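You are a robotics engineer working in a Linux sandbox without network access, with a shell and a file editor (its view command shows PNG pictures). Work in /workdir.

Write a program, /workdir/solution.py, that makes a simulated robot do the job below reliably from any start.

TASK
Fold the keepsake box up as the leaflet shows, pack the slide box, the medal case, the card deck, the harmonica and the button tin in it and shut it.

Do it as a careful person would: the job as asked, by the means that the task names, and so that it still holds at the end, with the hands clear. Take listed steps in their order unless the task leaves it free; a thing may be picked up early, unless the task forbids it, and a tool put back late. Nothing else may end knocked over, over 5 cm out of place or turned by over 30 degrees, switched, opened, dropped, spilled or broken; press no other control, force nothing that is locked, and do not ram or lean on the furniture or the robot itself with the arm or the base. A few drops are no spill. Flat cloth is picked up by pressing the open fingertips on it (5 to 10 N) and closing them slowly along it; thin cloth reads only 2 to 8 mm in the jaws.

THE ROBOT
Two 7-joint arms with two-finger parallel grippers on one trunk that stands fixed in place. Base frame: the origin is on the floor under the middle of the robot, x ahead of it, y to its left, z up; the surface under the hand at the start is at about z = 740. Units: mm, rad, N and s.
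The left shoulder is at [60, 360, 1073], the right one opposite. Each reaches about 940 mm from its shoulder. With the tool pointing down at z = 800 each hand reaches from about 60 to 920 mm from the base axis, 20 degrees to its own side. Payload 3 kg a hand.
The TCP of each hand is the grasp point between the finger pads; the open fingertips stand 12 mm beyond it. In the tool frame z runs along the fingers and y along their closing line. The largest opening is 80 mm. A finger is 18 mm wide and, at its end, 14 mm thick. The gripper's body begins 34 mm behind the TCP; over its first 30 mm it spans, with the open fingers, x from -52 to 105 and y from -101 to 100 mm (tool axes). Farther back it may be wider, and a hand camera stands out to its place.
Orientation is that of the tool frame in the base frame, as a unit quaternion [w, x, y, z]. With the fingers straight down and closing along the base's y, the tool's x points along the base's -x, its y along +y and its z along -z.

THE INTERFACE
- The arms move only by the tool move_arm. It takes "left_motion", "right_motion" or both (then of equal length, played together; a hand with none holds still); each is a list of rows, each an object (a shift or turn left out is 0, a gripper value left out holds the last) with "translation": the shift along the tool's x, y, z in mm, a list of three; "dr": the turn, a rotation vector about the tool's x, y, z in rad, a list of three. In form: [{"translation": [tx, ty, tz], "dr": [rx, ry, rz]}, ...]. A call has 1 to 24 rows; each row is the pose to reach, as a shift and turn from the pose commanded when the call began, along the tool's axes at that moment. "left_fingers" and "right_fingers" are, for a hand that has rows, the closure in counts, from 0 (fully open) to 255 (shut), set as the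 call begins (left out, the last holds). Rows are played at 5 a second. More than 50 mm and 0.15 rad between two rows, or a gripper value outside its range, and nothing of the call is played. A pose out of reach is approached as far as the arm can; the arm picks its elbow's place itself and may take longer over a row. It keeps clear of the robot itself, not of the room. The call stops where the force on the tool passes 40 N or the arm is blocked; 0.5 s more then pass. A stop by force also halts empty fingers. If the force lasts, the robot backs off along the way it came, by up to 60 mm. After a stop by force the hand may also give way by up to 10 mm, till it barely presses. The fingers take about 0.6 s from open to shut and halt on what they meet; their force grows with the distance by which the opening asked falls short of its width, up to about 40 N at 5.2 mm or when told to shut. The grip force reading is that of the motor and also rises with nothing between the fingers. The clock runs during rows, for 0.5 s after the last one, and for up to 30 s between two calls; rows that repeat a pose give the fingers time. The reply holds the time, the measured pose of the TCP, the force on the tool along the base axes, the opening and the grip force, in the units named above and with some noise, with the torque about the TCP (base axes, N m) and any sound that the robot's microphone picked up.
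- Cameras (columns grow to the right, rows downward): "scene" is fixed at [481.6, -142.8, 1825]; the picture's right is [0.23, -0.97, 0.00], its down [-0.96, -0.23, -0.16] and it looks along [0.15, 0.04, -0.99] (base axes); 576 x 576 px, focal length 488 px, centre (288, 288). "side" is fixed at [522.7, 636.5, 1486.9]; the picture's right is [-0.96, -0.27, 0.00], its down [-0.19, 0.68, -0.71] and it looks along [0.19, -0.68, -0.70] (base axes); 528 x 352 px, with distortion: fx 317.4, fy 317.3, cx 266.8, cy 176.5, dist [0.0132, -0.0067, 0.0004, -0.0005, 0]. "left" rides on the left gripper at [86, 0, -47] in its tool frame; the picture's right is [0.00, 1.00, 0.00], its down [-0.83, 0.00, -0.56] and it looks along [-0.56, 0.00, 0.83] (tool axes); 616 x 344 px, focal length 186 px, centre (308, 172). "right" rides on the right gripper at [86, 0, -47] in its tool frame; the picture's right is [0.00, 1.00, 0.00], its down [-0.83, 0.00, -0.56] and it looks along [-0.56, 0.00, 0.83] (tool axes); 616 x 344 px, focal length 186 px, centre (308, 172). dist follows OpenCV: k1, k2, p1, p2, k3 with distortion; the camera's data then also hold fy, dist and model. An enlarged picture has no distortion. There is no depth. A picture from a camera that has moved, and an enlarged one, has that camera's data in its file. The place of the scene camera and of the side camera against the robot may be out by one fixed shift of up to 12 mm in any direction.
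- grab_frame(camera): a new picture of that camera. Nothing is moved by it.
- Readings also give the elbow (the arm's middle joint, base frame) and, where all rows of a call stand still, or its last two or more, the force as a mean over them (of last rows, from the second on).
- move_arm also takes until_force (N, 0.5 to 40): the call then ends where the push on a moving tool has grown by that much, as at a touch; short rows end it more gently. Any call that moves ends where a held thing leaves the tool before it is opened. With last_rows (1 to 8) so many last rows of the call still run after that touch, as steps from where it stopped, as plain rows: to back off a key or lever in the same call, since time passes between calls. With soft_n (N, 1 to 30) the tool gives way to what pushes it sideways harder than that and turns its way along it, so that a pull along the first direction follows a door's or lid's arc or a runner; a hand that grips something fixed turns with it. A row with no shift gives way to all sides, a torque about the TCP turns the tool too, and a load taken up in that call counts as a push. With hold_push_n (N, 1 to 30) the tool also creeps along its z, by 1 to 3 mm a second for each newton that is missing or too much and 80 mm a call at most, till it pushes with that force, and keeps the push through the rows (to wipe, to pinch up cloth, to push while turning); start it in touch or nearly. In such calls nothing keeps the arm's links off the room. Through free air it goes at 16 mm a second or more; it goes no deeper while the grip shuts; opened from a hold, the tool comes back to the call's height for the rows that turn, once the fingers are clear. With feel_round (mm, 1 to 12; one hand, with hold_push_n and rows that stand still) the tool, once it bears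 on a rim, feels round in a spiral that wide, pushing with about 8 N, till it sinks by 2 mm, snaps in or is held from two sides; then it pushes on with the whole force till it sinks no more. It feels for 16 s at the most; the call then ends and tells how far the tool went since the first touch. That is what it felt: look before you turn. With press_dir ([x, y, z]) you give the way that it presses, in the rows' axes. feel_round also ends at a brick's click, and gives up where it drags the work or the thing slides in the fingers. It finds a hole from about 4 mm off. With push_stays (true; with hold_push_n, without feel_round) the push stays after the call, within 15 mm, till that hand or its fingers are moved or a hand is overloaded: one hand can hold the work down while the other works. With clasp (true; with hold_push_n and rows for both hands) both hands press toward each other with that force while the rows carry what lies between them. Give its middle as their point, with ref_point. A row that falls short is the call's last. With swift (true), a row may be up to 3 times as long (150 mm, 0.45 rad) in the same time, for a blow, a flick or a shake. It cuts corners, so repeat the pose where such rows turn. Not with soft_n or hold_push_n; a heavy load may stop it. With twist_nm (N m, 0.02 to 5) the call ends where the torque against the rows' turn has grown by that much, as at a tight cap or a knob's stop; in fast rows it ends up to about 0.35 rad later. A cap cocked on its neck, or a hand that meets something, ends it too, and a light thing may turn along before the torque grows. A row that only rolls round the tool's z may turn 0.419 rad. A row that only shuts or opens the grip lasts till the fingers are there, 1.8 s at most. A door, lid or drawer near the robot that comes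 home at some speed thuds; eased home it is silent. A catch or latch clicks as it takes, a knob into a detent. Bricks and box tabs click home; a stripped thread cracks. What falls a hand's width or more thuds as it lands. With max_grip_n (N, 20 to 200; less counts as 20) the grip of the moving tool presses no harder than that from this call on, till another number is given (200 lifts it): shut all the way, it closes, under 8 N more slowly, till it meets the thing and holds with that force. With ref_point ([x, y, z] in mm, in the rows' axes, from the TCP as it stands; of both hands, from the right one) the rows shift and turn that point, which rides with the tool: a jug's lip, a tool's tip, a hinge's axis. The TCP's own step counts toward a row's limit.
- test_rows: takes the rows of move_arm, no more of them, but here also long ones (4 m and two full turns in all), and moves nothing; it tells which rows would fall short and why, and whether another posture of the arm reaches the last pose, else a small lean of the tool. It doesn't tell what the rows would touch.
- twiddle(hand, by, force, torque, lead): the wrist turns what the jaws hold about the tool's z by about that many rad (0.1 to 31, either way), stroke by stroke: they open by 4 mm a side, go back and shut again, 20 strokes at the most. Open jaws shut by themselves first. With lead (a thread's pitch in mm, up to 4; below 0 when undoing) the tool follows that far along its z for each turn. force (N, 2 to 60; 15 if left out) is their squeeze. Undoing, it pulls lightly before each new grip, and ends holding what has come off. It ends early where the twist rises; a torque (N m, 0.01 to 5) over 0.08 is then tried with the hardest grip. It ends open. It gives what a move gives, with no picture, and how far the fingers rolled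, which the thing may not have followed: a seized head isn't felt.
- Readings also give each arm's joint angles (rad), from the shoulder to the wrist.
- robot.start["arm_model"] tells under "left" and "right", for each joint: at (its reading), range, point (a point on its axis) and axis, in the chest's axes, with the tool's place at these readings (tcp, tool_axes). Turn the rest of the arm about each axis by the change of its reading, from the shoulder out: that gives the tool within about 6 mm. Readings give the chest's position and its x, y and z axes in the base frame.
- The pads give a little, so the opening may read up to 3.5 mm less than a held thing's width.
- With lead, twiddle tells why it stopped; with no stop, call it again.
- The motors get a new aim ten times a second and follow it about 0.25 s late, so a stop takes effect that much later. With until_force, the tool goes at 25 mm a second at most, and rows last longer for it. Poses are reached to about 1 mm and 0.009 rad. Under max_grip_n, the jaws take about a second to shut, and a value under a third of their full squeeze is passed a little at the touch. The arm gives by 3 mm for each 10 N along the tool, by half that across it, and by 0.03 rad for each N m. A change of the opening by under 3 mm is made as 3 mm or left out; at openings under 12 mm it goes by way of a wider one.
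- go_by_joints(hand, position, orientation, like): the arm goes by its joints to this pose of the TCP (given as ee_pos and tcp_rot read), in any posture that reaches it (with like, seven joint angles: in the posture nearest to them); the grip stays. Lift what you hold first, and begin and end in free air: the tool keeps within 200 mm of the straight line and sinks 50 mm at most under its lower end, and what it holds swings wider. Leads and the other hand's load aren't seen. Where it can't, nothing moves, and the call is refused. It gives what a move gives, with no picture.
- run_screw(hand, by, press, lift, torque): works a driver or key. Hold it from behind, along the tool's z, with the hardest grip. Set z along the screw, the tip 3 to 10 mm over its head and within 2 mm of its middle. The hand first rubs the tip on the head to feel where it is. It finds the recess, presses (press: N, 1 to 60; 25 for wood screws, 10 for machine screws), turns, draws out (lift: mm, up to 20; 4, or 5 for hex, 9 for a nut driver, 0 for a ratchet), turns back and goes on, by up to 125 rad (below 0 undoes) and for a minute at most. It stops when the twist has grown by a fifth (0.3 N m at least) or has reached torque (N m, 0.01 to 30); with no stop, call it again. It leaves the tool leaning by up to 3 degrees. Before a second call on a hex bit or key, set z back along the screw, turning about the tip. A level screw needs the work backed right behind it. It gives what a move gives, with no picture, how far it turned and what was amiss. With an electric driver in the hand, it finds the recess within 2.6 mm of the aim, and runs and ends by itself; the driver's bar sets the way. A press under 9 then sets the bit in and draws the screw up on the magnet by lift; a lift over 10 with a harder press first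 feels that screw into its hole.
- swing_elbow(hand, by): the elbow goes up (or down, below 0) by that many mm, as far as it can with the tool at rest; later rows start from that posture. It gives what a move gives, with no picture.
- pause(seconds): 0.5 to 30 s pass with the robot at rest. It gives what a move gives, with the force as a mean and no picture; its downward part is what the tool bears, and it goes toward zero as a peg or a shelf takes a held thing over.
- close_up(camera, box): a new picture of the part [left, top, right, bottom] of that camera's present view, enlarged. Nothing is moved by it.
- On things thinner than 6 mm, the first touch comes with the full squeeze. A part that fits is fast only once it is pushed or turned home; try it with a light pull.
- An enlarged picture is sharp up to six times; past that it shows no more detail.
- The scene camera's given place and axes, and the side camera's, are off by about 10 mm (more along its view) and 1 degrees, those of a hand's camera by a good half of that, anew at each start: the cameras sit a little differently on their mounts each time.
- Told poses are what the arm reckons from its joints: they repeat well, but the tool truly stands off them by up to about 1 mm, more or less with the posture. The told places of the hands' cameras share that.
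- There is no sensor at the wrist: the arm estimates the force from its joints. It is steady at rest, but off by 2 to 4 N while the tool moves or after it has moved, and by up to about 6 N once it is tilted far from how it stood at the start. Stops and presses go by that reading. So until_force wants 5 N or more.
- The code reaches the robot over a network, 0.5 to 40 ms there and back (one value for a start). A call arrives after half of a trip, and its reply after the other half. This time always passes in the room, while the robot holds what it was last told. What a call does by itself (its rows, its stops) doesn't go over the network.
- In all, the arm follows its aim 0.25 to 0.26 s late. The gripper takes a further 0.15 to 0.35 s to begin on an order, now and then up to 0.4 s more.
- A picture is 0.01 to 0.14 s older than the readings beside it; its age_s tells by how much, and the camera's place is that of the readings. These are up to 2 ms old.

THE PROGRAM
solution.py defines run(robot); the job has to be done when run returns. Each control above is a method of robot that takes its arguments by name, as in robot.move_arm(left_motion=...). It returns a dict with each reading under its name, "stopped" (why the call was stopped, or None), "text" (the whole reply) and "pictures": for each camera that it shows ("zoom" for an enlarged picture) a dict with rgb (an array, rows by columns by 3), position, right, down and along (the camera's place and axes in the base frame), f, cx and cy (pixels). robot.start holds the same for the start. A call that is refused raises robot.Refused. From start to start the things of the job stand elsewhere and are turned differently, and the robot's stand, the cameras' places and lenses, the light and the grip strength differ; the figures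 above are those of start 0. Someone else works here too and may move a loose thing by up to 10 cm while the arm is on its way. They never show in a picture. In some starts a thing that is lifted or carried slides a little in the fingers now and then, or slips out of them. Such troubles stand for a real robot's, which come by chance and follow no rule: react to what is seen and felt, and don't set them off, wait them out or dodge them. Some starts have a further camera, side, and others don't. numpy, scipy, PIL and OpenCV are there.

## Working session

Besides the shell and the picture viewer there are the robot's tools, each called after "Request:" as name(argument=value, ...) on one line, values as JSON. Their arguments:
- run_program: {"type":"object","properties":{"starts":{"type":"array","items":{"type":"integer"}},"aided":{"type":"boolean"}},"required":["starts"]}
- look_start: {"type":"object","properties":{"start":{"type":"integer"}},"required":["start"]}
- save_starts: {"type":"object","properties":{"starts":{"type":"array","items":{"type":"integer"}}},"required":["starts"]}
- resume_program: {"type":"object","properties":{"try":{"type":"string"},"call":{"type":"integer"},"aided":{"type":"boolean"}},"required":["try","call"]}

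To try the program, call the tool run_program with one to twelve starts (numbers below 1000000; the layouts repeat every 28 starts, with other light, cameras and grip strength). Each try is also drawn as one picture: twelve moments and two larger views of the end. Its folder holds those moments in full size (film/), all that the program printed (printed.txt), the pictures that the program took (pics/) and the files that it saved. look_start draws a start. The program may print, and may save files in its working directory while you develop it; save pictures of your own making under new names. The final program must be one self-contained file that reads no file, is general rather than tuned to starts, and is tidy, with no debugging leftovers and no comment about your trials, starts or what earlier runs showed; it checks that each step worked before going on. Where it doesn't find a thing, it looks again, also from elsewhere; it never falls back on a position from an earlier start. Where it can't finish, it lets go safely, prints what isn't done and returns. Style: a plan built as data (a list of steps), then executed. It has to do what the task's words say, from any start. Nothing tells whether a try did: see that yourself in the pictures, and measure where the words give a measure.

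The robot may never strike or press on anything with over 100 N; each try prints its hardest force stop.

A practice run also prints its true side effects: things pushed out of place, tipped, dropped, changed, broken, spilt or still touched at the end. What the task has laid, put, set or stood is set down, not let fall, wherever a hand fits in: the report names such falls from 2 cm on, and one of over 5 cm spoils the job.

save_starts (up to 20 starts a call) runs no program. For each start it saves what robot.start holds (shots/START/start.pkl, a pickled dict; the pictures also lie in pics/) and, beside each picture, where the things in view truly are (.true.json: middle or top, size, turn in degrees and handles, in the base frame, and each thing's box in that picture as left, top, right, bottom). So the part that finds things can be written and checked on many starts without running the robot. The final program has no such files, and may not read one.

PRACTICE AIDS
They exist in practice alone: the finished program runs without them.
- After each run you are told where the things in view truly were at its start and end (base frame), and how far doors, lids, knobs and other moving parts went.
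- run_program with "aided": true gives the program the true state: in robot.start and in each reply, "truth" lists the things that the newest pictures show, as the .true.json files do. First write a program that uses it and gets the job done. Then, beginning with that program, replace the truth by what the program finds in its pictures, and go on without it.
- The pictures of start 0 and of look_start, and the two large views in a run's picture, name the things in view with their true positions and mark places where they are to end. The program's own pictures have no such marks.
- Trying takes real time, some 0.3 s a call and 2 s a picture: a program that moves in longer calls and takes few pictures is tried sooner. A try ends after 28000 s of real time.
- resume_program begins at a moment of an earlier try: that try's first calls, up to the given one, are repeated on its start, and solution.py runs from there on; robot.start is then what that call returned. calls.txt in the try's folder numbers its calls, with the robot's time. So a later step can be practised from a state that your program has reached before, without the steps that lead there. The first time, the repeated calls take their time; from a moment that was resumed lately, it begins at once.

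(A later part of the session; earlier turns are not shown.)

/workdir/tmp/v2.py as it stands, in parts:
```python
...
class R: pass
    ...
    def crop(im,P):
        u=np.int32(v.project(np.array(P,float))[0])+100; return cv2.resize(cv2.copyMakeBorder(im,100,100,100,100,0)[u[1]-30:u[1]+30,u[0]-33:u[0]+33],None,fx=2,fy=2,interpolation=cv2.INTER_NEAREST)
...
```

```bash
cd /workdir; cat dev/fold.py; ls; ls runs 2>/dev/null | tail -20
```

```text
class Fail(Exception): pass
def rel(b,h,poses,gap=None,**kw):
    a={h+'_motion':b.rows(h,poses)}
    if gap is not None: a[h+'_fingers']=int(round(255*(1-min(80,max(0,gap))/80)))
    r=b.call('move_arm',**a,**kw); b.cmd[h]=poses[-1]
    if r['stopped']: b.cmd[h]=b.pose(h); print('stop',r['stopped'][:60]); raise Fail()
    return r
def rot2(h): h=np.radians(h); return np.array([[np.cos(h),-np.sin(h)],[np.sin(h),np.cos(h)]])
def hook_step(a,L,D,hmax):
    """gap and tilt that hold the flap at angle a"""
    e=np.array([np.cos(np.radians(a)),np.sin(np.radians(a))]); n=np.array([e[1],-e[0]])
    o=np.array([D,-1.5])+1.5*n
    q=o+(L-6)*e
    w=np.sqrt(q@q-17.5**2); h=np.degrees(np.arctan2(q[1],q[0])-np.arctan2(17.5,w))
    if h>hmax or a>90:
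        h=hmax; M=rot2(h); s=17.5 if a<90+h else 0
        w=(o@n-s*(M[:,1]@n))/(M[:,0]@n)
    return float(np.clip(w-13.5,0,80)),h+1.0
PARTS={'left side':((-101.6,0),(-1,0),51.4),'right side':((101.6,0),(1,0),51.4),
 'left lid wing':((-97,240),(-1,0),43),'right lid wing':((97,240),(1,0),43),'lid flap':((0,360.5),(0,1),42.5),'inner wall':((0,-161),(0,-1),51)}
class Fold:
    def __init__(s,b,h,name,cam):
        s.b=b;s.h=h;s.name=name;s.o,s.ud,s.L=PARTS[name]; s.cam=cam; s.locate()
    def locate(s):
        B=Box(s.b); H=Hinge(B,s.o,s.ud,1)
        s.H=H if H.R0[:,0]@s.cam>0 else Hinge(B,s.o,s.ud,-1)
    def a(s): return s.b.truth['keepsake box '+s.name]['now']+(s.b.truth['keepsake box wall top']['now'] if s.name=='inner wall' else 0)
    def rep(s,tag):
        b=s.b;t=b.truth['keepsake box']
        print(f'#{b.n} {tag} a={s.a():.0f} F',np.round(b.force(s.h)).astype(int),f'g{b.gap(s.h):.1f}/{b.last[s.h+"_finger_force"]:.0f}',[int(v) for v in t['centre'][:2]],int(t['yaw']))
    def chk(s,r):
        if r['stopped']: s.rep('STOP');raise Fail()
    def seat(s,D,g,t,P):
        b,h,H=s.b,s.h,s.H
        b.move({h:[H.pose(D,g,t,14),H.pose(D,g,t,4)]},{h:g}); s.chk(hp(b,h,[b.cmd[h]]*6,n=P))
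    def step(s,D,g,t,P,**kw):
        b,h=s.b,s.h
        s.chk(b.move({h:[s.H.pose(D,g,t,4)]},{h:g},astep=0.025,hold_push_n=P,press_dir=vd(b,h),**kw))
    def off(s):
        b,h=s.b,s.h
        g=b.gap(h); t=s.t; p,R=b.cmd[h]; q=p+R@s.H.corner(g)
        t2=t*0.7; R2=s.H.R(t2); g2=min(80,g+10)
        b.rise(h,q-R2@s.H.corner(g2)-p+[0,0,19],gap=g2,R=R2);s.rep('free');s.locate()
    def u(s): return s.b.force(s.h)@s.H.u
    def P(s): return s.b.force(s.h)[2]
    def T(s): return np.array(s.b.last[s.h+'_wrist_torque'])@s.H.ax
    def gf(s): return s.b.last[s.h+'_finger_force']
    def tl(s): return np.degrees(np.arcsin(s.b.pose(s.h)[1][:,2]@s.H.u))
    def turn(s,t,n,gap=None,du=0,up=0,hold=0,**kw):
        b,h,H=s.b,s.h,s.H
        p,R=b.cmd[h]; c=H.corner(b.gap(h)); t0=s.t; s.t=t
        rows=[(p+R@c-H.u*du*x+[0,0,up*x]-H.R(t0+(t-t0)*x)@c,H.R(t0+(t-t0)*x)) for x in np.arange(1,n+1)/n]
        return rel(b,h,rows+rows[-1:]*hold,gap,**kw)
    def note(s,tag,full=False):
        s.log.append(f'{tag}:a{s.a():.0f} g{s.b.gap(s.h):.1f}/{s.gf():.0f} u{s.u():.0f} z{s.P():.0f}'+(f' T{s.T():.1f} {s.tl():.1f} c{s.t:.1f}' if full else ''))
    def fix(s,P,U): return dict(du=float(np.clip(0.2*(U-s.u()),-1,2)),up=float(max(-1.5,0.25*(s.P()-P))))
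    def lift(s,P=28):
        b,h,H=s.b,s.h,s.H; a0=s.a(); flat=a0<2.5
        e=s.L*np.cos(np.radians(a0))+0.5; D=min(93.5-e-5,50)
        w=D-13.5+e; s.t=-1.6; s.log=[]
        try:
            s.seat(D,min(80,w+5),s.t,6)
            s.turn(s.t,2,gap=w-2,du=1,hold=2)
            s.turn(s.t,3,up=0.27*(s.P()-P+2),hold=1)
            du=3-s.u(); dT=-0.2-s.T()
            s.turn(s.t+np.clip(-1.7*dT-0.085*du,-1.5,1.5),3,hold=1,**s.fix(P,3))
            g=b.gap(h)-8/b.k
            s.turn(s.t,4,gap=g); s.note('s')
            s.turn(0.5,3,**s.fix(P+2,6))
            s.turn(2.5,3,**s.fix(P+1,7));s.note('t')
            g=b.gap(h)-(20 if flat else 15)/b.k
            s.turn(s.t,4,gap=g); s.note('s')
            for t in (((8,12,16,19,22) if s.name=='inner wall' else (8,11,14)) if flat else (8,13,18,22,26,30)):
                if s.gf()<(13 if flat else 9 if t<20 else 10): g-=3
                s.turn(t,max(2,int((t-s.t)/1.5+1)),gap=g,**s.fix(P-(0 if flat else 3),7 if flat else 4)); s.note(t)
                if s.gf()<1.5 and t<18: break
            b.call('pause',seconds=2 if flat else 4)
            s.turn(s.t,3,gap=max(b.gap(h),g+3))
        except Fail: s.note('STOP')
        print(s.name,' |'.join(s.log))
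        b.rise(h,[0,0,10]); b.rise(h,[0,0,15],gap=80); s.locate(); print('  rest',s.a(),b.truth['keepsake box']['centre'])
    def lift2(s,amax=125,P=25,F=8):
        b,h,H=s.b,s.h,s.H; a0=s.a(); L=s.L
        e=L*np.cos(np.radians(a0))+0.5; D=min(93.5-e-5,50)
        w=D-13.5+e; s.t=-1.6; s.log=[]
        try:
            s.seat(D,min(80,w+5),s.t,6)
            s.turn(s.t,2,gap=w-2,du=1,hold=2)
            s.turn(s.t,3,up=0.27*(s.P()-P+2),hold=1)
            g=b.gap(h)-12/b.k
            s.turn(1,4,gap=g,**s.fix(P,4)); s.note('s')
            hs=min(L*np.sin(np.radians(a0)),17); D=b.gap(h)+13.5-e
            def width(t):
                t=np.radians(t); c=hs+D*np.sin(t); return D*np.cos(t)+np.sqrt(max(L*L-c*c,0))
            for t in (7,12,16,20,23,26,28,30):
                want=b.gap(h)+width(t)-width(s.t)-F/b.k
                if want<g-0.7: g=min(want,g-3)
                s.turn(t,max(2,int((t-s.t)/1.5+1)),gap=g,**s.fix(P,3)); s.note(t)
            s.log.append(f'D{D:.1f}')
            gend,_=hook_step(amax,L,D,25); g0=g; n=int(np.ceil((g0-gend)/7))
            for k in range(1,n+1):
                if s.gf()>14: break
                g=g0+(gend-g0)*k/n; s.turn(30-5*max(0,2*k/n-1),3,gap=g,**s.fix(P-5,0)); s.note('c')
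            b.call('pause',seconds=4); s.note('w')
            s.turn(s.t,3,gap=b.gap(h)+8,up=0.25*(s.P()-8)); s.note('o')
            s.turn(s.t,3,gap=b.gap(h)+15); s.note('o')
        except Fail: s.note('STOP')
        print(s.name,' |'.join(s.log))
        b.rise(h,[0,0,10]); b.rise(h,[0,0,25],gap=80); s.locate(); print('  rest',s.a(),b.truth['keepsake box']['centre'])
    def hook(s,D,amax,hmax,dwell=5,P=15):
        b,h,H=s.b,s.h,s.H; a0=s.a()
        g,t=hook_step(a0,s.L,D,hmax); t=max(t-3,-1)
        log=[]
        try:
            s.seat(D,min(80,g+10),t,10)
            n=int(np.ceil((amax-a0)/10))
            for a in a0+(amax-a0)*np.arange(1,n+1)/n:
                g,t=hook_step(a,s.L,D,hmax); s.step(D,g,t,P); log.append(f'{a:.0f}:{s.a():.0f}/{s.gf():.0f}')
            b.call('pause',seconds=dwell)
            for k in (0.85,0.7,0.55):
                g,t2=hook_step(amax*k,s.L,D,hmax); s.step(D,min(80,g+3),t,P)
        except Fail: log.append('STOP')
        print('  hook',' '.join(log))
        b.rise(h,[0,0,14]);b.rise(h,[0,0,40],gap=80);s.locate(); print('  rest',s.a(),b.truth['keepsake box']['centre'])
    def fold(s,target):
        b,h=s.b,s.h
        for k in range(8):
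            a=s.a()
            if a>target-3: return
            b.move({h:[s.H.pose(42,80,0,70)]},{h:80})
            if s.L*np.sin(np.radians(a))<19.5: s.lift()
            elif a<60: s.hook(41 if s.L>50 else 44,125,30,dwell=3)
            else: s.hook(s.L+8,target/0.587,22)

def hold(b,h,B,x,y,cam,P=25,lean=0,gap=0):
    R=B.R@rv([1,0,0],lean)@rz(cam-180)@DOWN
    p=tcp(B.P(x,y,3),R)
    b.move({h:[(p+[0,0,110],R)]},{h:gap}); b.move({h:[(p+[0,0,12],R),(p+[0,0,2],R)]})
    hp(b,h,[b.cmd[h]]*8,n=P,push_stays=True)
def ear(b,h,B,sx,sy,emax,cam=180,r=42,zt=20,lean=20):
    side='keepsake box '+('left' if sx<0 else 'right'); name=side+(' front' if sy<0 else ' back')+' ear'
    R=B.R@rv([1,0,0],-sy*lean)@rz(cam-180)@DOWN
    k=np.sign((B.R.T@R[:,1])[1])*-sy; corner=np.array([0,k*13.5,11.7])
    def pose(e,out=0):
        e=np.radians(e); d=np.array([np.sin(e),-np.cos(e)]); n=np.array([np.cos(e),np.sin(e)])
        c=(r if e>0 else 30)*d-(1.5+out)*n-np.array([8.75*np.clip(n[0]*5,-1,1),0])
        if e<0: c[0]=57*d[0]-1.5-8.75-out
        return B.P(sx*(101.6-c[0]),sy*(103.2-c[1]),zt)-R@corner,R
    e0=-46; p,_=pose(e0,6)
    b.move({h:[(p+[0,0,70],R)]},{h:0}); b.call('grab_frame',camera=h); b.go(h,p); log=[]
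    A=lambda:f"{b.A(name):.0f}/{b.A(side+' side'):.0f}:{np.linalg.norm(b.force(h)):.0f}"
    for es in ((e0/2,1),(10,20),(30,45),(60,75,90),(105,120,135),(emax,)):
        b.move({h:[pose(e) for e in es]},step=8); log.append(A())
    b.call('pause',seconds=4)
    b.move({h:[pose(e) for e in (130,110,90,75)]},step=8)
    b.rise(h,[0,0,60]); print(name[13:],' '.join(log),'rest',A(),b.truth['keepsake box']['centre'],b.truth['keepsake box']['yaw'])

def fr(b):
    T=b.truth; f=b.A
    return f"{f('front wall'):.0f}/{f('wall top'):.0f}+{f('inner wall'):.0f}"
def front1(b,h,B,lam=32):
    R=B.R@rv([1,0,0],lam)@rz(-90)@DOWN; c=np.array([8.75,0,11.7])
    def pose(r,a): a=np.radians(a); return B.P(0,-106.5-r*np.cos(a),1.5+r*np.sin(a))-R@c,R
    p,_=pose(110,5.2)
    b.move({h:[(p+[0,0,100],R)]},{h:0}); b.go(h,p+[0,0,15]); b.call('grab_frame',camera=h); b.go(h,p); log=[]
    for w in ((90,6.5),(76,8.5),(67,13),(65,22),(65,35),(65,50),(65,62),(65,74),(65,84)):
        b.move({h:[pose(*w)]},step=6); log.append(f'{w[1]}:{fr(b)} F{b.force(h)[1]:.0f},{b.force(h)[2]:.0f}')
    b.call('pause',seconds=4)
    b.move({h:[pose(65,70),pose(65,50),pose(68,35),pose(85,35)]},step=8)
    print(log,'rest',fr(b),b.truth['keepsake box']['centre'])
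def roll_pose(B,th,phi,r,lam,gmax=52,back=1.5,g=None):
    e=lambda a:np.array([-np.cos(np.radians(a)),np.sin(np.radians(a))])
    ab=th+phi; C=np.array([0,1.5])+51.1*e(th)+6.5*e(th+phi*(0.15+0.35*phi/180))+r*e(ab)+1.5*e(ab-90)
    if ab<180-lam: C=C+13.5*e(ab)-13.5*e(180-lam)
    if g is None: g=min(gmax,(C[0]+back)/np.cos(np.radians(lam))) if phi>70 else gmax
    R=B.R@rv([1,0,0],lam)@DOWN
    return (B.P(0,-106.5+C[0],C[1])-R@np.array([0,g/2,11.7]),R),g
def front2(b,h,B):
    (p,R),g=roll_pose(B,25,45,30,32)
    b.move({h:[(p+[0,-20,50],R)]},{h:g}); b.call('grab_frame',camera='left'); b.go(h,p); b.call('grab_frame',camera=h)
    T=b.truth; f=b.A
    for w in ((50,45,30,32),(70,46,30,32),(86,48,30,32),(88,62,28.5,32),(89,76,28,32),(89,90,28,32),(89,105,28,24),(89,120,28,16),(90,135,29,9),(90,143,30,6),(90,150,31,3),(90,156,32,0),(90,162,32,0),(90,168,33,0),(90,174,33,0),(90,180,33,0)):
        q,g=roll_pose(B,*w)
        b.strict=False
        for k in range(4):
            r=b.move({h:[q]},{h:g},step=5,astep=0.06)
            if 'held thing' not in (r['stopped'] or ''): break
        print(w[:2],fr(b),np.round(b.force(h)).astype(int),f'g{b.gap(h)}/{b.last[h+"_finger_force"]:.0f}',T['keepsake box']['centre'][1:],f"s{f('left side'):.0f},{f('right side'):.0f} e{f('left front ear'):.0f},{f('right front ear'):.0f}",[k+str(b.last[k]) for k in b.last if k not in b.r.start and 'allow' not in k and 'still' not in k])
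        if r['stopped']: return
    q,g=roll_pose(B,90,180,33,0,g=9.5); b.move({h:[q]*5},{h:0});print(fr(b),b.gap(h),[k+str(b.last[k]) for k in b.last if k not in b.r.start and 'allow' not in k and 'still' not in k])
def over(b,h,B,name,amax,cam,r=43,Fmax=25):
    """push a standing flap over with shut fingers"""
    o,ud,L=PARTS[name]; H=Hinge(B,o,ud,1)
    if H.R0[:,0]@cam<0: H=Hinge(B,o,ud,-1)
    R=H.R0; A=lambda:b.truth['keepsake box '+name]['now']; log=[]
    def pose(a,out=0):
        a=np.radians(a); q=r*np.array([np.cos(a),np.sin(a)])+(1.5+out)*np.array([np.sin(a),-np.cos(a)])
        return tcp(H.o+H.u*(q[0]+13.5)+[0,0,1.5+q[1]],R),R
    p,_=pose(A(),10)
    b.move({h:[(p+[0,0,70],R)]},{h:0}); b.call('grab_frame',camera=h); b.go(h,p)
    b.move({h:[pose(a) for a in (90,105,120,132)]},step=8)
    a=132
    while a<amax+25 and A()<amax and b.force(h)[2]<Fmax:
        a+=5; b.move({h:[pose(a)]*2}); log.append(f'{a}:{A():.0f} {b.force(h)@H.u:.0f},{b.force(h)[2]:.0f}')
    b.call('pause',seconds=5); m=A()
    b.move({h:[pose(x) for x in np.arange(a-10,70,-12)]},step=8)
    b.rise(h,[0,0,60]); print(name,log,m,'rest',A(),ang(b))
def front1b(b,h,B,psi0,r=30):
    e=lambda a:np.array([0,-np.cos(np.radians(a)),np.sin(np.radians(a))])
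    def pose(th,psi,up=0): return B.P(*(np.array([0,-106.5,1.5])+57.6*e(th)+(r+up)*e(psi))),B.R@rv([1,0,0],90-psi)@DOWN
    p,R=pose(0,psi0,45)
    b.move({h:[(p+[0,0,40],R),(p,R)]},{h:50}); b.call('grab_frame',camera=h); b.move({h:[pose(0,psi0)]})
    b.move({h:[pose(0,psi0)]*5},{h:0}); log=[f'g{b.gap(h)} {fr(b)}']
    for th in (10,25,45,65,80,88):
        b.move({h:[pose(th,psi0+(102-psi0)*th/88)]},step=4); log.append(f'{th}:{fr(b)} F{b.force(h)[1]:.0f},{b.force(h)[2]:.0f}')
    b.call('pause',seconds=4)
    b.move({h:[pose(th,psi0+(102-psi0)*th/88) for th in (75,62)]},step=5)
    b.move({h:[b.cmd[h]]*4},{h:40}); b.rise(h,[0,0,50])
    print(log,'rest',fr(b),b.truth['keepsake box']['centre'])
def E2(a): a=np.radians(a); return np.array([np.cos(a),np.sin(a)])
class Climb(Fold):
    def put(s,t,gp,gap=None,n=None,hold=0,dq=0):
        b,h,H=s.b,s.h,s.H; n=n or max(2,int(abs(t-s.t)/1.5+1)); rows=[]
        for x in np.arange(1,n+1)/n:
            R=H.R(s.t+(t-s.t)*x); rows.append((s.q+dq*x-R@H.corner(s.gp+(gp-s.gp)*x),R))
        s.t,s.gp,s.q=t,gp,s.q+dq
        rel(b,h,rows+rows[-1:]*hold,gap)
        if gap is not None: s.g=gap
        f=s.F(); s.log.append(f"{t:.0f}:a{s.a():.0f} g{b.gap(h):.1f}/{s.N():.0f}"+(f" {f@H.u:.0f},{f@H.ax:.0f},{f[2]:.0f} x{b.truth['keepsake box']['centre'][0]%100:.0f}" if s.verbose else ''))
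    def F(s): return s.b.force(s.h)-s.F0
    def trim(s,P,U,lim=2.5):
        e=s.F()-U*s.H.u-[0,0,P]; d=e*[0.13,0.13,0.3]
        sh=SH[s.h]-s.q; sh[2]=0; d=d-0.22*d[2]*sh/np.linalg.norm(sh)
        return d*min(1,lim/np.linalg.norm(d))
    def land(s,D,g,t=-1.6):
        b,h,H=s.b,s.h,s.H
        b.move({h:[H.pose(D,g,t,20),H.pose(D,g,t,8)]},{h:g}); s.F0=b.force(h)
        s.t,s.gp,s.g=t,g,g; s.q=H.o-H.u*D+[0,0,8]; s.log=[]
        s.put(t,g,dq=np.array([0,0,-5.5]))
        for k in range(5):
            if s.F()[2]>3.5: break
            s.put(t,g,dq=np.array([0,0,-1.5]))
    verbose=False; tail=99
    def N(s):
        e=E2(s.t); f=s.F(); return s.b.k*(s.b.gap(s.h)-s.g)+(f@s.H.u*e[0]+f[2]*e[1])/2
    def leave(s):
        b,h=s.b,s.h
        print(s.name,' |'.join(s.log[-s.tail:]))
        b.cmd[h]=b.pose(h); b.rise(h,[0,0,10]); b.rise(h,[0,0,35],gap=80); s.locate(); print('  rest',s.a(),b.truth['keepsake box']['centre'])
    def squeeze(s,N,**kw):
        b,h=s.b,s.h; g=b.gap(h); more=(N-s.N())/b.k+g-s.g
        s.put(s.t,g-0.4,gap=g-max(3.1,more),hold=1,**kw)
    def climb(s,tmax=30,P=27,U=2):
        b,h,H,L=s.b,s.h,s.H,s.L; a0=s.a(); flat=a0<2.5; k=b.k*0.85
        e=L*E2(a0)[0]+1.5*E2(a0)[1]; D=min(93.5-e-5,50); g0=D+e-13.5; c=L*E2(a0)[1]
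        try:
            s.land(D,min(80,g0+5))
            s.put(s.t,g0,gap=g0-2.5,n=2,hold=2)
            for i in range(4):
                if s.F()[2]>P-4: break
                s.put(s.t,b.gap(h),dq=s.trim(P,U,4))
            s.log=s.log[-1:]
            s.squeeze(10,dq=s.trim(P,U)); stuck=False
            s.put(2,b.gap(h),dq=s.trim(P,U))
            D=b.gap(h)+13.5-e; c=np.clip(c-3,-1,16)
            w=lambda t:D*E2(t)[0]+np.sqrt(max(L*L-(c+1.5+D*E2(t)[1])**2,0))
            lo=lambda t:np.interp(t,[6,14,24],[16,13,8] if c<7 else [12,10,6])
            for t in (5,8,11,14,17,20,22.5,25,27.5,30):
                dw=w(s.t)-w(t)
                for i in range(3):
                    if s.N()>lo(t)+k*dw-2: break
                    s.squeeze(lo(t)+k*dw,dq=s.trim(P,U))
                    if s.N()>3.5 or c<9: break
                if s.N()<2.5 and c<9 or b.gap(h)<36: break
                s.put(t,b.gap(h)-dw,dq=s.trim(P,U),n=3)
                if s.N()<2.5 and c<9: break
            if s.N()>=2.5 or c>=9: b.call('pause',seconds=4)
            s.put(s.t,b.gap(h),gap=b.gap(h)+6,n=3,dq=s.trim(P-8,0))
        except Fail: s.log.append('STOP')
        s.leave()
    def sweep(s,amax,D,hmax,P=16):
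        b,h,H,L=s.b,s.h,s.H,s.L; a0=s.a()
        g,t=hook_step(a0,L,D,hmax); t=max(t-4,-1)
        try:
            s.land(D,min(80,g+10),t); s.put(t,s.gp,dq=s.trim(P,0,4)); s.log=[]
            n=int(np.ceil((amax-a0)/12))
            for a in a0+(amax-a0)*np.arange(1,n+1)/n:
                g,t=hook_step(a,L,D,hmax); s.put(t,g,gap=g+(P*E2(t)[1]/2-4)/b.k,n=3,dq=s.trim(P,1)); s.log[-1]=f'({a:.0f})'+s.log[-1]
            b.call('pause',seconds=4)
            for k in (0.85,0.7,0.55):
                g,_=hook_step(amax*k,L,D,hmax); s.put(t,g+3,gap=g+5,n=3,dq=s.trim(P-5,0))
        except Fail: s.log.append('STOP')
        s.leave()
    def fold(s,target):
        b,h,L=s.b,s.h,s.L
        for k in range(8):
            a=s.a()
            if a>target-3: return
            b.move({h:[s.H.pose(45,80,0,70)]},{h:80})
            if L*E2(a)[1]<20.5: s.climb()
            elif L*E2(a)[0]>32: s.sweep(120,min(50,86-L*E2(a)[0]),30)
            else: s.sweep(target/0.587,L+10,22)

def lidpt(B,th,phi,r,off=0):
    q=np.array([106.5,1.5])+51.1*E2(th)+r*E2(th+phi)+off*E2(th+phi+90); return B.P(0,q[0],q[1])
def lid_state(b): return f"{b.A('back wall'):.0f}+{b.A('lid'):.0f} f{b.A('lid flap'):.0f} w{b.A('left lid wing'):.0f},{b.A('right lid wing'):.0f}"
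def grip_front(b,h,B):
    R=B.R@rv([1,0,0],25)@rz(-90)@DOWN; p=B.P(-101.6,-50,46)
    b.move({h:[(p+[0,0,90],R)]},{h:30}); b.move({h:[(p,R)]}); b.move({h:[(p,R)]*6},{h:0},max_grip_n=20); print('front gap',b.gap(h))
def raise_lid(b,h,B,top=56):
    def pose(th,up=0): return lidpt(B,th,0,203-3,30+up),B.R@rv([1,0,0],th*1.12+4)@DOWN
    b.move({h:[pose(0,70)]},{h:40}); b.move({h:[pose(0)]}); b.move({h:[pose(0)]*6},{h:0},max_grip_n=20); log=[b.gap(h)]
    b.call('grab_frame',camera='side')
    for th in (10,25,40,top):
        b.move({h:[pose(x) for x in np.linspace(th-15 if th>10 else 0,th,4)[1:]]},step=12); log.append(f'{th}:{lid_state(b)} F{b.force(h)}')
    b.call('pause',seconds=4)
    b.move({h:[pose(x) for x in np.linspace(top,18,6)[1:]]},step=12); b.move({h:[pose(18)]*4},{h:60}); b.move({h:[pose(18,55)]}); print(log,lid_state(b))
def push_lid(b,h,B,th0):
    def pose(th,phi,r,lam,off=0):
        R=B.R@rv([1,0,0],-lam)@rz(90)@DOWN; k=np.sign((B.R.T@R[:,0])[1])
        return lidpt(B,th,phi,r,-1.5-off)-R@np.array([-k*8.75,0,11.7]),R
    p,R=pose(th0,0,179,45,16)
    b.move({h:[(p+B.R@[0,60,150],R),(p+B.R@[0,60,10],R)]},{h:0}); b.move({h:[(p,R)]}); b.call('grab_frame',camera='side')
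    def leg(ws,step=15):
        b.move({h:[pose(*w) for w in ws]},step=step); print(ws[-1],lid_state(b),b.force(h),b.force('right'),b.last.get('heard',''))
    leg([(th,0,179,45,max(0,(45-th)/3)) for th in np.linspace(th0,50,6)])
    leg([(th,0,179,45-(th-50)*0.5) for th in (60,70,80,90)])
    leg([(90,phi,179,25) for phi in (6,12)])
    return pose,leg
LAY=[('medal case',43,42,90,44),('harmonica',-35,69,0,27),('slide box',38,-39,90,54),('card deck',-39,-35,0,56),('button tin',-41,24,90,50)]
def wrap(a,m=180): return (a+m/2)%m-m/2
def nearer(b,h,name):
    t=b.truth[name]; c=np.array(t['centre']); d=(c-SH[h])*[1,1,0]; r=np.linalg.norm(d); d/=r
    if r<780: return
    tau=np.clip((r-770)/3.3,8,35); az=np.degrees(np.arctan2(d[1],d[0])); R=rz(az)@rv([0,1,0],-tau)@DOWN
    top=np.array([c[0],c[1],740+t['size'][2]]); p=top-R@np.array([8.75,0,11.7])
    b.move({h:[(p+[0,0,100]-30*d,R)]},{h:0}); b.move({h:[(p+[0,0,15],R),(p+[0,0,2],R)]}); hp(b,h,[b.cmd[h]]*8,n=10)
    p=b.pose(h)[0]-[0,0,3]; print('press',b.force(h)); b.cmd[h]=b.pose(h)
    b.move({h:[(p-d*(r-760),R)]},step=8); print('drag',b.force(h)); b.rise(h,[0,0,90]); b.call('grab_frame',camera=h); print(b.truth[name]['centre'])
def pack(b,lay=LAY):
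    for name,x,y,az,w in lay:
        b.call('grab_frame',camera='scene'); B=Box(b); t=b.truth[name]; c=np.array(t['centre']); h='left' if c[1]>B.c[1] else 'right'
        nearer(b,h,name); t=b.truth[name]; c=np.array(t['centre'])
        yaw=0 if name=='button tin' else wrap(t['yaw']); R=rz(yaw)@DOWN; p=np.array([c[0],c[1],740+9+11.7])
        b.move({h:[(p+[0,0,110],R)]},{h:80}); b.call('grab_frame',camera=h); b.move({h:[(p+[0,0,20],R),(p,R)]})
        b.move({h:[(p,R)]*6},{h:0},max_grip_n=20); g=b.gap(h); f0=b.force(h)
        b.move({h:[(p+[0,0,15],R),(p+[0,0,70],R)]}); b.call('pause',seconds=0.6); f1=b.force(h)
        a=B.yaw+az; a=a-180 if (az==90 and h=='right') else a
        if az==90: a=B.yaw+(90 if h=='right' else -90)
        R=rz(a)@DOWN; q=B.P(x,y,12+11.7)
        b.move({h:[(q+[0,0,67],R)]}); b.call('grab_frame',camera=h); b.move({h:[(q+[0,0,12],R),(q+[0,0,3],R)]},step=20); f2=b.force(h); b.move({h:[(q-[0,0,0.5],R)]}); f3=b.force(h)
        b.move({h:[b.cmd[h]]*4},{h:g+6.5}); b.move({h:[(q+[0,0,20],R),(q+[0,0,110],R)]},step=25); b.call('grab_frame',camera=h)
        t=b.truth[name]; print(name,g,f0,f1,f2,f3,B.loc(t['centre']),t['yaw'])
        b.go(h,[520,400 if h=='left' else -420,930],DOWN)
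def tuck(b,h,B,y,z,lam=60):
    R=B.R@rv([1,0,0],lam)@rz(90)@DOWN; k=np.sign(R[2,0])
    return B.P(0,y,z)-R@np.array([k*8.75,0,11.7]),R
def straddle(B,phi,f,a=45,b=20,g=None,out=0,lam=None,x=35):
    e=E2(88+phi); n=E2(phi-2); C=np.array([106.5,1.5])+51.1*E2(88)+203*e
    PA=C-a*e+1.5*n; PB=C+b*E2(88+phi+f)+1.5*E2(phi+f-2); d=PA-PB; gap=np.linalg.norm(d)
    if lam is None: lam=np.degrees(np.arctan2(d[1],d[0]))
    g=g or gap; R=B.R@rv([1,0,0],lam)@DOWN
    return (B.P(x,*(PA+out*n))-R@np.array([0,g/2,11.7]),R),g
def back_pose(B,y,z,lam,x=-65):
    R=B.R@rv([1,0,0],-lam)@rz(-90)@DOWN; return B.P(x,y,z)-R@np.array([-8.75,0,11.7]),R
def short(b): return ang(b).replace('lid ','').replace('wall','')[:84]
def drag_tray(b,h,B,x,y,yaw=0):
    R=B.O(0); o=np.array([0,-103.2,50.]); p=B.P(*o)
    b.move({h:[(p+[0,0,70],R)]},{h:34}); b.go(h,p); b.move({h:[(p,R)]*6},{h:0},max_grip_n=20); print('wall',b.gap(h))
    q=np.array([x,y,740])+rz(yaw)@o; b.move({h:[(q,rz(yaw)@DOWN)]},step=12); b.move({h:[b.cmd[h]]*4},{h:34}); b.rise(h,[0,0,90])
def shut_lid(b,B,th0,f0):
    h,k='right','left'
    def say(t): print(t,np.round(b.force(h)).astype(int),np.round(b.force(k)).astype(int),short(b))
    def fl(th,phi,lam,tilt,up=0):
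        q=np.array([106.5,1.5])+51.1*E2(th)+203.5*E2(th+phi)+(30+up)*E2(90+lam)
        return B.P(-30,*q),B.R@rv([1,0,0],lam)@rv([0,1,0],-tilt)@DOWN
    l0=th0+f0-90+15
    b.go(k,[450,520,950],B.O(-60),gap=0)
    b.move({h:[fl(th0,0,l0,15,70)]},{h:50}); b.call('grab_frame',camera='side'); b.move({h:[fl(th0,0,l0,15)]}); b.move({h:[b.cmd[h]]*6},{h:0},max_grip_n=20); say(b.gap(h))
    for a in (30,50,70,88):
        b.move({h:[fl(t,10*min(1,t/25),l0+(50-l0)*(t-th0)/(88-th0),15) for t in np.linspace(max(th0,a-20),a,5)[1:]]},step=12); say(a)
    b.move({k:[back_pose(B,220,130,55)]}); b.move({k:[back_pose(B,120,112,55),back_pose(B,102.5,112,55)]},step=12); say('backed')
    b.move({h:[b.cmd[h]]*4},{h:60}); say('let go'); b.move({h:[fl(88,10,50,15,55)]},{h:80}); say('CALL %d'%b.n)
    S=lambda phi,**kw:straddle(B,phi,105,g=80,**kw)[0]
    p,R=S(1,a=18,lam=-8); b.move({h:[(p+[0,0,70],R)]}); b.call('grab_frame',camera='side'); b.move({h:[(p,R)]},step=12); say('astride')
    b.move({h:[S(x,a=18+(x-1)*.2,lam=-8) for x in (8,16,24,32)]},step=12); say(32)
    b.move({k:[back_pose(B,122,112,55),back_pose(B,122,40,35,30),back_pose(B,109.3,40,35,30)]},step=12); say('CALL %d'%b.n)
    b.move({h:[S(x,a=24+(x-32)*.5,lam=-8+(x-32)*.5) for x in (40,48,56,62,68)]},step=12); b.call('grab_frame',camera='side'); say(68)
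    for phi,f,g in ((70,105,62),(70,105,None),(75,105,None),(79,104,None),(82,102,None),(83.5,100,None)):
        q,g=straddle(B,phi,f,g=g); b.move({h:[q]*2},{h:g},step=10,astep=0.06); say((phi,round(g)))
    q,g=straddle(B,83.5,100,g=g+8); b.move({h:[q]*3},{h:g}); say('open'); b.rise(h,[0,0,45]); say('CALL %d'%b.n)
    R=B.O(0); b.move({h:[(B.P(0,-70,130),R)]},{h:0})
    for z in (80,70,64,59,56,54,52.5,51):
        b.move({h:[(B.P(0,-70,z+11.7),R)]},step=6); say(z)
        if b.force(h)[2]>12: break
    b.call('pause',seconds=4); b.rise(h,[0,-100,150]); say('up'); b.rise(k,[0,60,0]); b.rise(k,[0,100,150]); b.call('grab_frame',camera='side'); say('clear'); b.call('pause',seconds=20); b.call('grab_frame',camera='scene'); say('end')
__pycache__
dev
pics
runs
shots
solution.py
src
start0
tmp
068_start5
069_start10
070_start10
071_start10
072_start10
073_start10
074_start10
075_start10
076_start10
077_start10
078_start10
079_start10
080_start0
080_start12
080_start5
081_start0
081_start10
081_start12
081_start3
081_start5
```

```bash
cd /workdir; ls shots | tr '\n' ' '; echo; python3 - <<'E'
import json,glob
f=glob.glob('shots/3/pics/*scene.true.json')[0]
j=json.load(open(f)); 
t=j if isinstance(j,list) else j.get('things',j)
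for x in t: print({k:v for k,v in x.items() if k!='box'}) if 'keepsake box ' not in x['name'] else None
E
cat dev/mock.py; cat dev/trace.py
```

```text
0 1 10 11 12 13 2 28 29 3 30 31 32 33 34 35 36 37 38 39 4 40 41 5 6 7 8 9 
{'name': 'keepsake box', 'centre': [671.0, 14.0, 741.0], 'size': [203.0, 213.0, 3.0], 'yaw': -13.0, 'tilt': 0, 'foot_top_z': [740.0, 743.0]}
{'name': 'slide box', 'centre': [556.0, 502.0, 750.0], 'size': [75.0, 54.0, 21.0], 'yaw': 146.0, 'tilt': 0, 'foot_top_z': [740.0, 761.0]}
{'name': 'medal case', 'centre': [727.0, 562.0, 750.0], 'size': [70.0, 44.0, 20.0], 'yaw': -13.0, 'tilt': 0, 'foot_top_z': [740.0, 760.0]}
{'name': 'card deck', 'centre': [598.0, -293.0, 749.0], 'size': [88.0, 56.0, 18.0], 'yaw': -10.0, 'tilt': 0, 'foot_top_z': [740.0, 758.0]}
{'name': 'harmonica', 'centre': [734.0, -314.0, 749.0], 'size': [100.0, 27.0, 19.0], 'yaw': 112.0, 'tilt': 0, 'foot_top_z': [740.0, 759.0]}
{'name': 'button tin', 'centre': [853.0, -152.0, 750.0], 'size': [50.0, 50.0, 20.0], 'yaw': -177.0, 'tilt': 0, 'foot_top_z': [740.0, 760.0]}
"""dry run: python3 dev/mock.py START EDGE -> catches crashes, reach limits and arm-arm nearness"""
import sys; sys.path.insert(0,'/workdir/dev')
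import kin,json,pickle,glob,numpy as np
G={}
exec(''.join(open(f).read() for f in sorted(glob.glob('/workdir/src/[a-z]_*.py'))),G); globals().update({k:v for k,v in G.items() if not k.startswith('__')})
def dry(start,edge):
    tr={t['name']:t for t in json.load(open(f'/workdir/shots/{start}/pics/000_scene.true.json'))['things']}
    S=pickle.load(open(f'/workdir/shots/{start}/start.pkl','rb'))
    W={'step':'','worst':{}}
    def note(kind,val,info):
        k=(W['step'],kind)
        if k not in W['worst'] or val>W['worst'][k][0]: W['worst'][k]=(val,info)
    class Robot:
        class Refused(Exception): pass
        def __init__(s):
            s.start=S; s.r={k:v for k,v in S.items() if k not in('pictures','arm_model')}; s.q={h:np.array(S[h+'_joint angles']) for h in HANDS}; s.n=0; s.t=0
        def pause(s,seconds): s.t+=seconds; return dict(s.r)
        def move_arm(s,**k):
            h='left' if 'left_motion' in k else 'right'; rows=k[h+'_motion']; assert 1<=len(rows)<=24
            w,x,y,z=s.r[h+'_tcp_rot']; R=Rotation.from_quat([x,y,z,w]).as_matrix(); p=np.array(s.r[h+'_ee_pos']); last=(p,R)
            s.t+=len(rows)*.2+.5
            for row in rows:
                P=p+R@row['translation']; Q=R@Rotation.from_rotvec(row['dr']).as_matrix()
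                if np.linalg.norm(P-last[0])>50 or Rotation.from_matrix(last[1].T@Q).magnitude()>.15: note('LONG ROW',1,(np.linalg.norm(P-last[0]),Rotation.from_matrix(last[1].T@Q).magnitude()))
                if np.linalg.norm(P-last[0])>2 or abs(last[1]-Q).max()>.02:
                    s.q[h],e,m=kin.ARM[h].ik(P,Q,s.q[h],it=16)
                    if e>3: s.q[h],e,m=kin.ARM[h].ik(P,Q,s.q[h],it=60)
                    if e>3: note('reach '+h,e,P.round().tolist())
                    c=kin.clearance(s.q['left'],s.q['right'])[0]
                    if c<60: note('near',-c,P.round().tolist())
                last=P,Q
            s.r[h+'_ee_pos']=P; x,y,z,w=Rotation.from_matrix(Q).as_quat(); s.r[h+'_tcp_rot']=[w,x,y,z]
            if h+'_fingers' in k: s.r[h+'_finger_gap']=W.get('width',0) if k.get('max_grip_n')==20 else 80*(1-k[h+'_fingers']/255)
            s.r['heard']='click, click' if W['step'].startswith('roll') else ''
            return dict(s.r)
    robot=Robot(); job=Job(robot); b=tr['keepsake box']; m=abs(b['yaw'])>90
    job.view=lambda hand:None
    job.measure=lambda views,spans=None:True
    job.sight=lambda *a,**k:True
    job.gain={h:3 for h in HANDS}; job.edge=edge
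    job.blank.state[:3]=b['centre'][0],b['centre'][1],b['yaw']
    if m: job.arms.mirror(); job.blank.state[1:3]=-b['centre'][1],wrap(180-b['yaw'])
    job.places={n:np.array([*tr[n]['centre'][:2],tr[n]['yaw']])*([1,-1,-1] if m else 1) for n in THINGS}
    job.bare=(GRID[...,0]>edge)&(GRID[...,0]<960)&(abs(GRID[...,1])<620)&~((GRID[...,0]>edge+370)&(abs(GRID[...,1])<200))
    G['search_blank']=lambda views,state:(state,1); G['coarse_pose']=lambda v,s,*a:(s,1); G['fine_fit']=lambda v,s,*a:(s,1)
    class V:
        def balance(s,st): pass
    job.view=lambda hand:V()
    def wrapm(cls,name,pre=None,post=None):
        f=ORIG.setdefault((cls,name),getattr(cls,name))
        def g(self,*a,**k):
            if pre: pre(self,*a,**k)
            r=f(self,*a,**k)
            if post: post(self,*a,**k)
            return r
        setattr(cls,name,g)
    def setang(v): job.blank[W['panel']]=v
    wrapm(Job,'raise_panel',lambda s,h,n,*a:W.update(panel=n))
    wrapm(Pinch,'climb',post=lambda s,*a:setang(job.blank[W['panel']]+18))
    wrapm(Pinch,'sweep',post=lambda s,g,*a:setang(min(g*SET,74 if job.blank[W['panel']]<45 and 'wing' not in W['panel'] else 99)))
    wrapm(Job,'press_over',post=lambda s,h,c,*a:job.blank.__setitem__('near side' if c.out[0]<0 else 'far side',93))
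    wrapm(Job,'take',lambda s,h,n:W.update(width=THINGS[n].width-1),lambda s,h,n:print('   take',n,h,s.places[n].round()) if W['step'][:4]!='pack' else None)
    wrapm(Job,'drag',lambda s,h,t,l:W.update(width=t,t=t))
    wrapm(Job,'clear_way',post=lambda s:W.update(width=W.get('t',3)))
    for n in('raise_front','raise_lid'): wrapm(Job,n,lambda s:W.update(width=3))
    for title,action,*a in PLAN:
        W['step']=title
        if title=='find the blank': continue
        if title=='find the keepsakes': job.choose_work_place(); continue
        try: carry_out(job,getattr(Job,action.__name__),a)
        except GiveUp as e: print('GIVEUP',title,e); break
    print(start,'edge',edge,'time',round(robot.t))
    for k,v in W['worst'].items(): print('  ',k,round(v[0]),v[1])
ORIG={}
for a in sys.argv[1:]:
    s,e=a.split(':'); dry(int(s),float(e))
def TRACE(g):
    return [(g['Pinch'], 'climb sweep'), (g['Bench'], 'hold_down seek look_again draw_near take lower put_down spare_place'), (g['Job'], 'press_over seat_tabs let_go')]
```

```bash
cd /workdir; python3 - <<'E'
from PIL import Image
import glob
ims=[Image.open(f'shots/{s}/pics/000_scene.png').convert('RGB').crop((60,0,560,400)).resize((400,320)) for s in range(14)]
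W=Image.new('RGB',(1600,1280))
for i,im in enumerate(ims): W.paste(im,((i%4)*400,(i//4)*320))
W.save('tmp/m.png')
E
```

```text
(no output)
```

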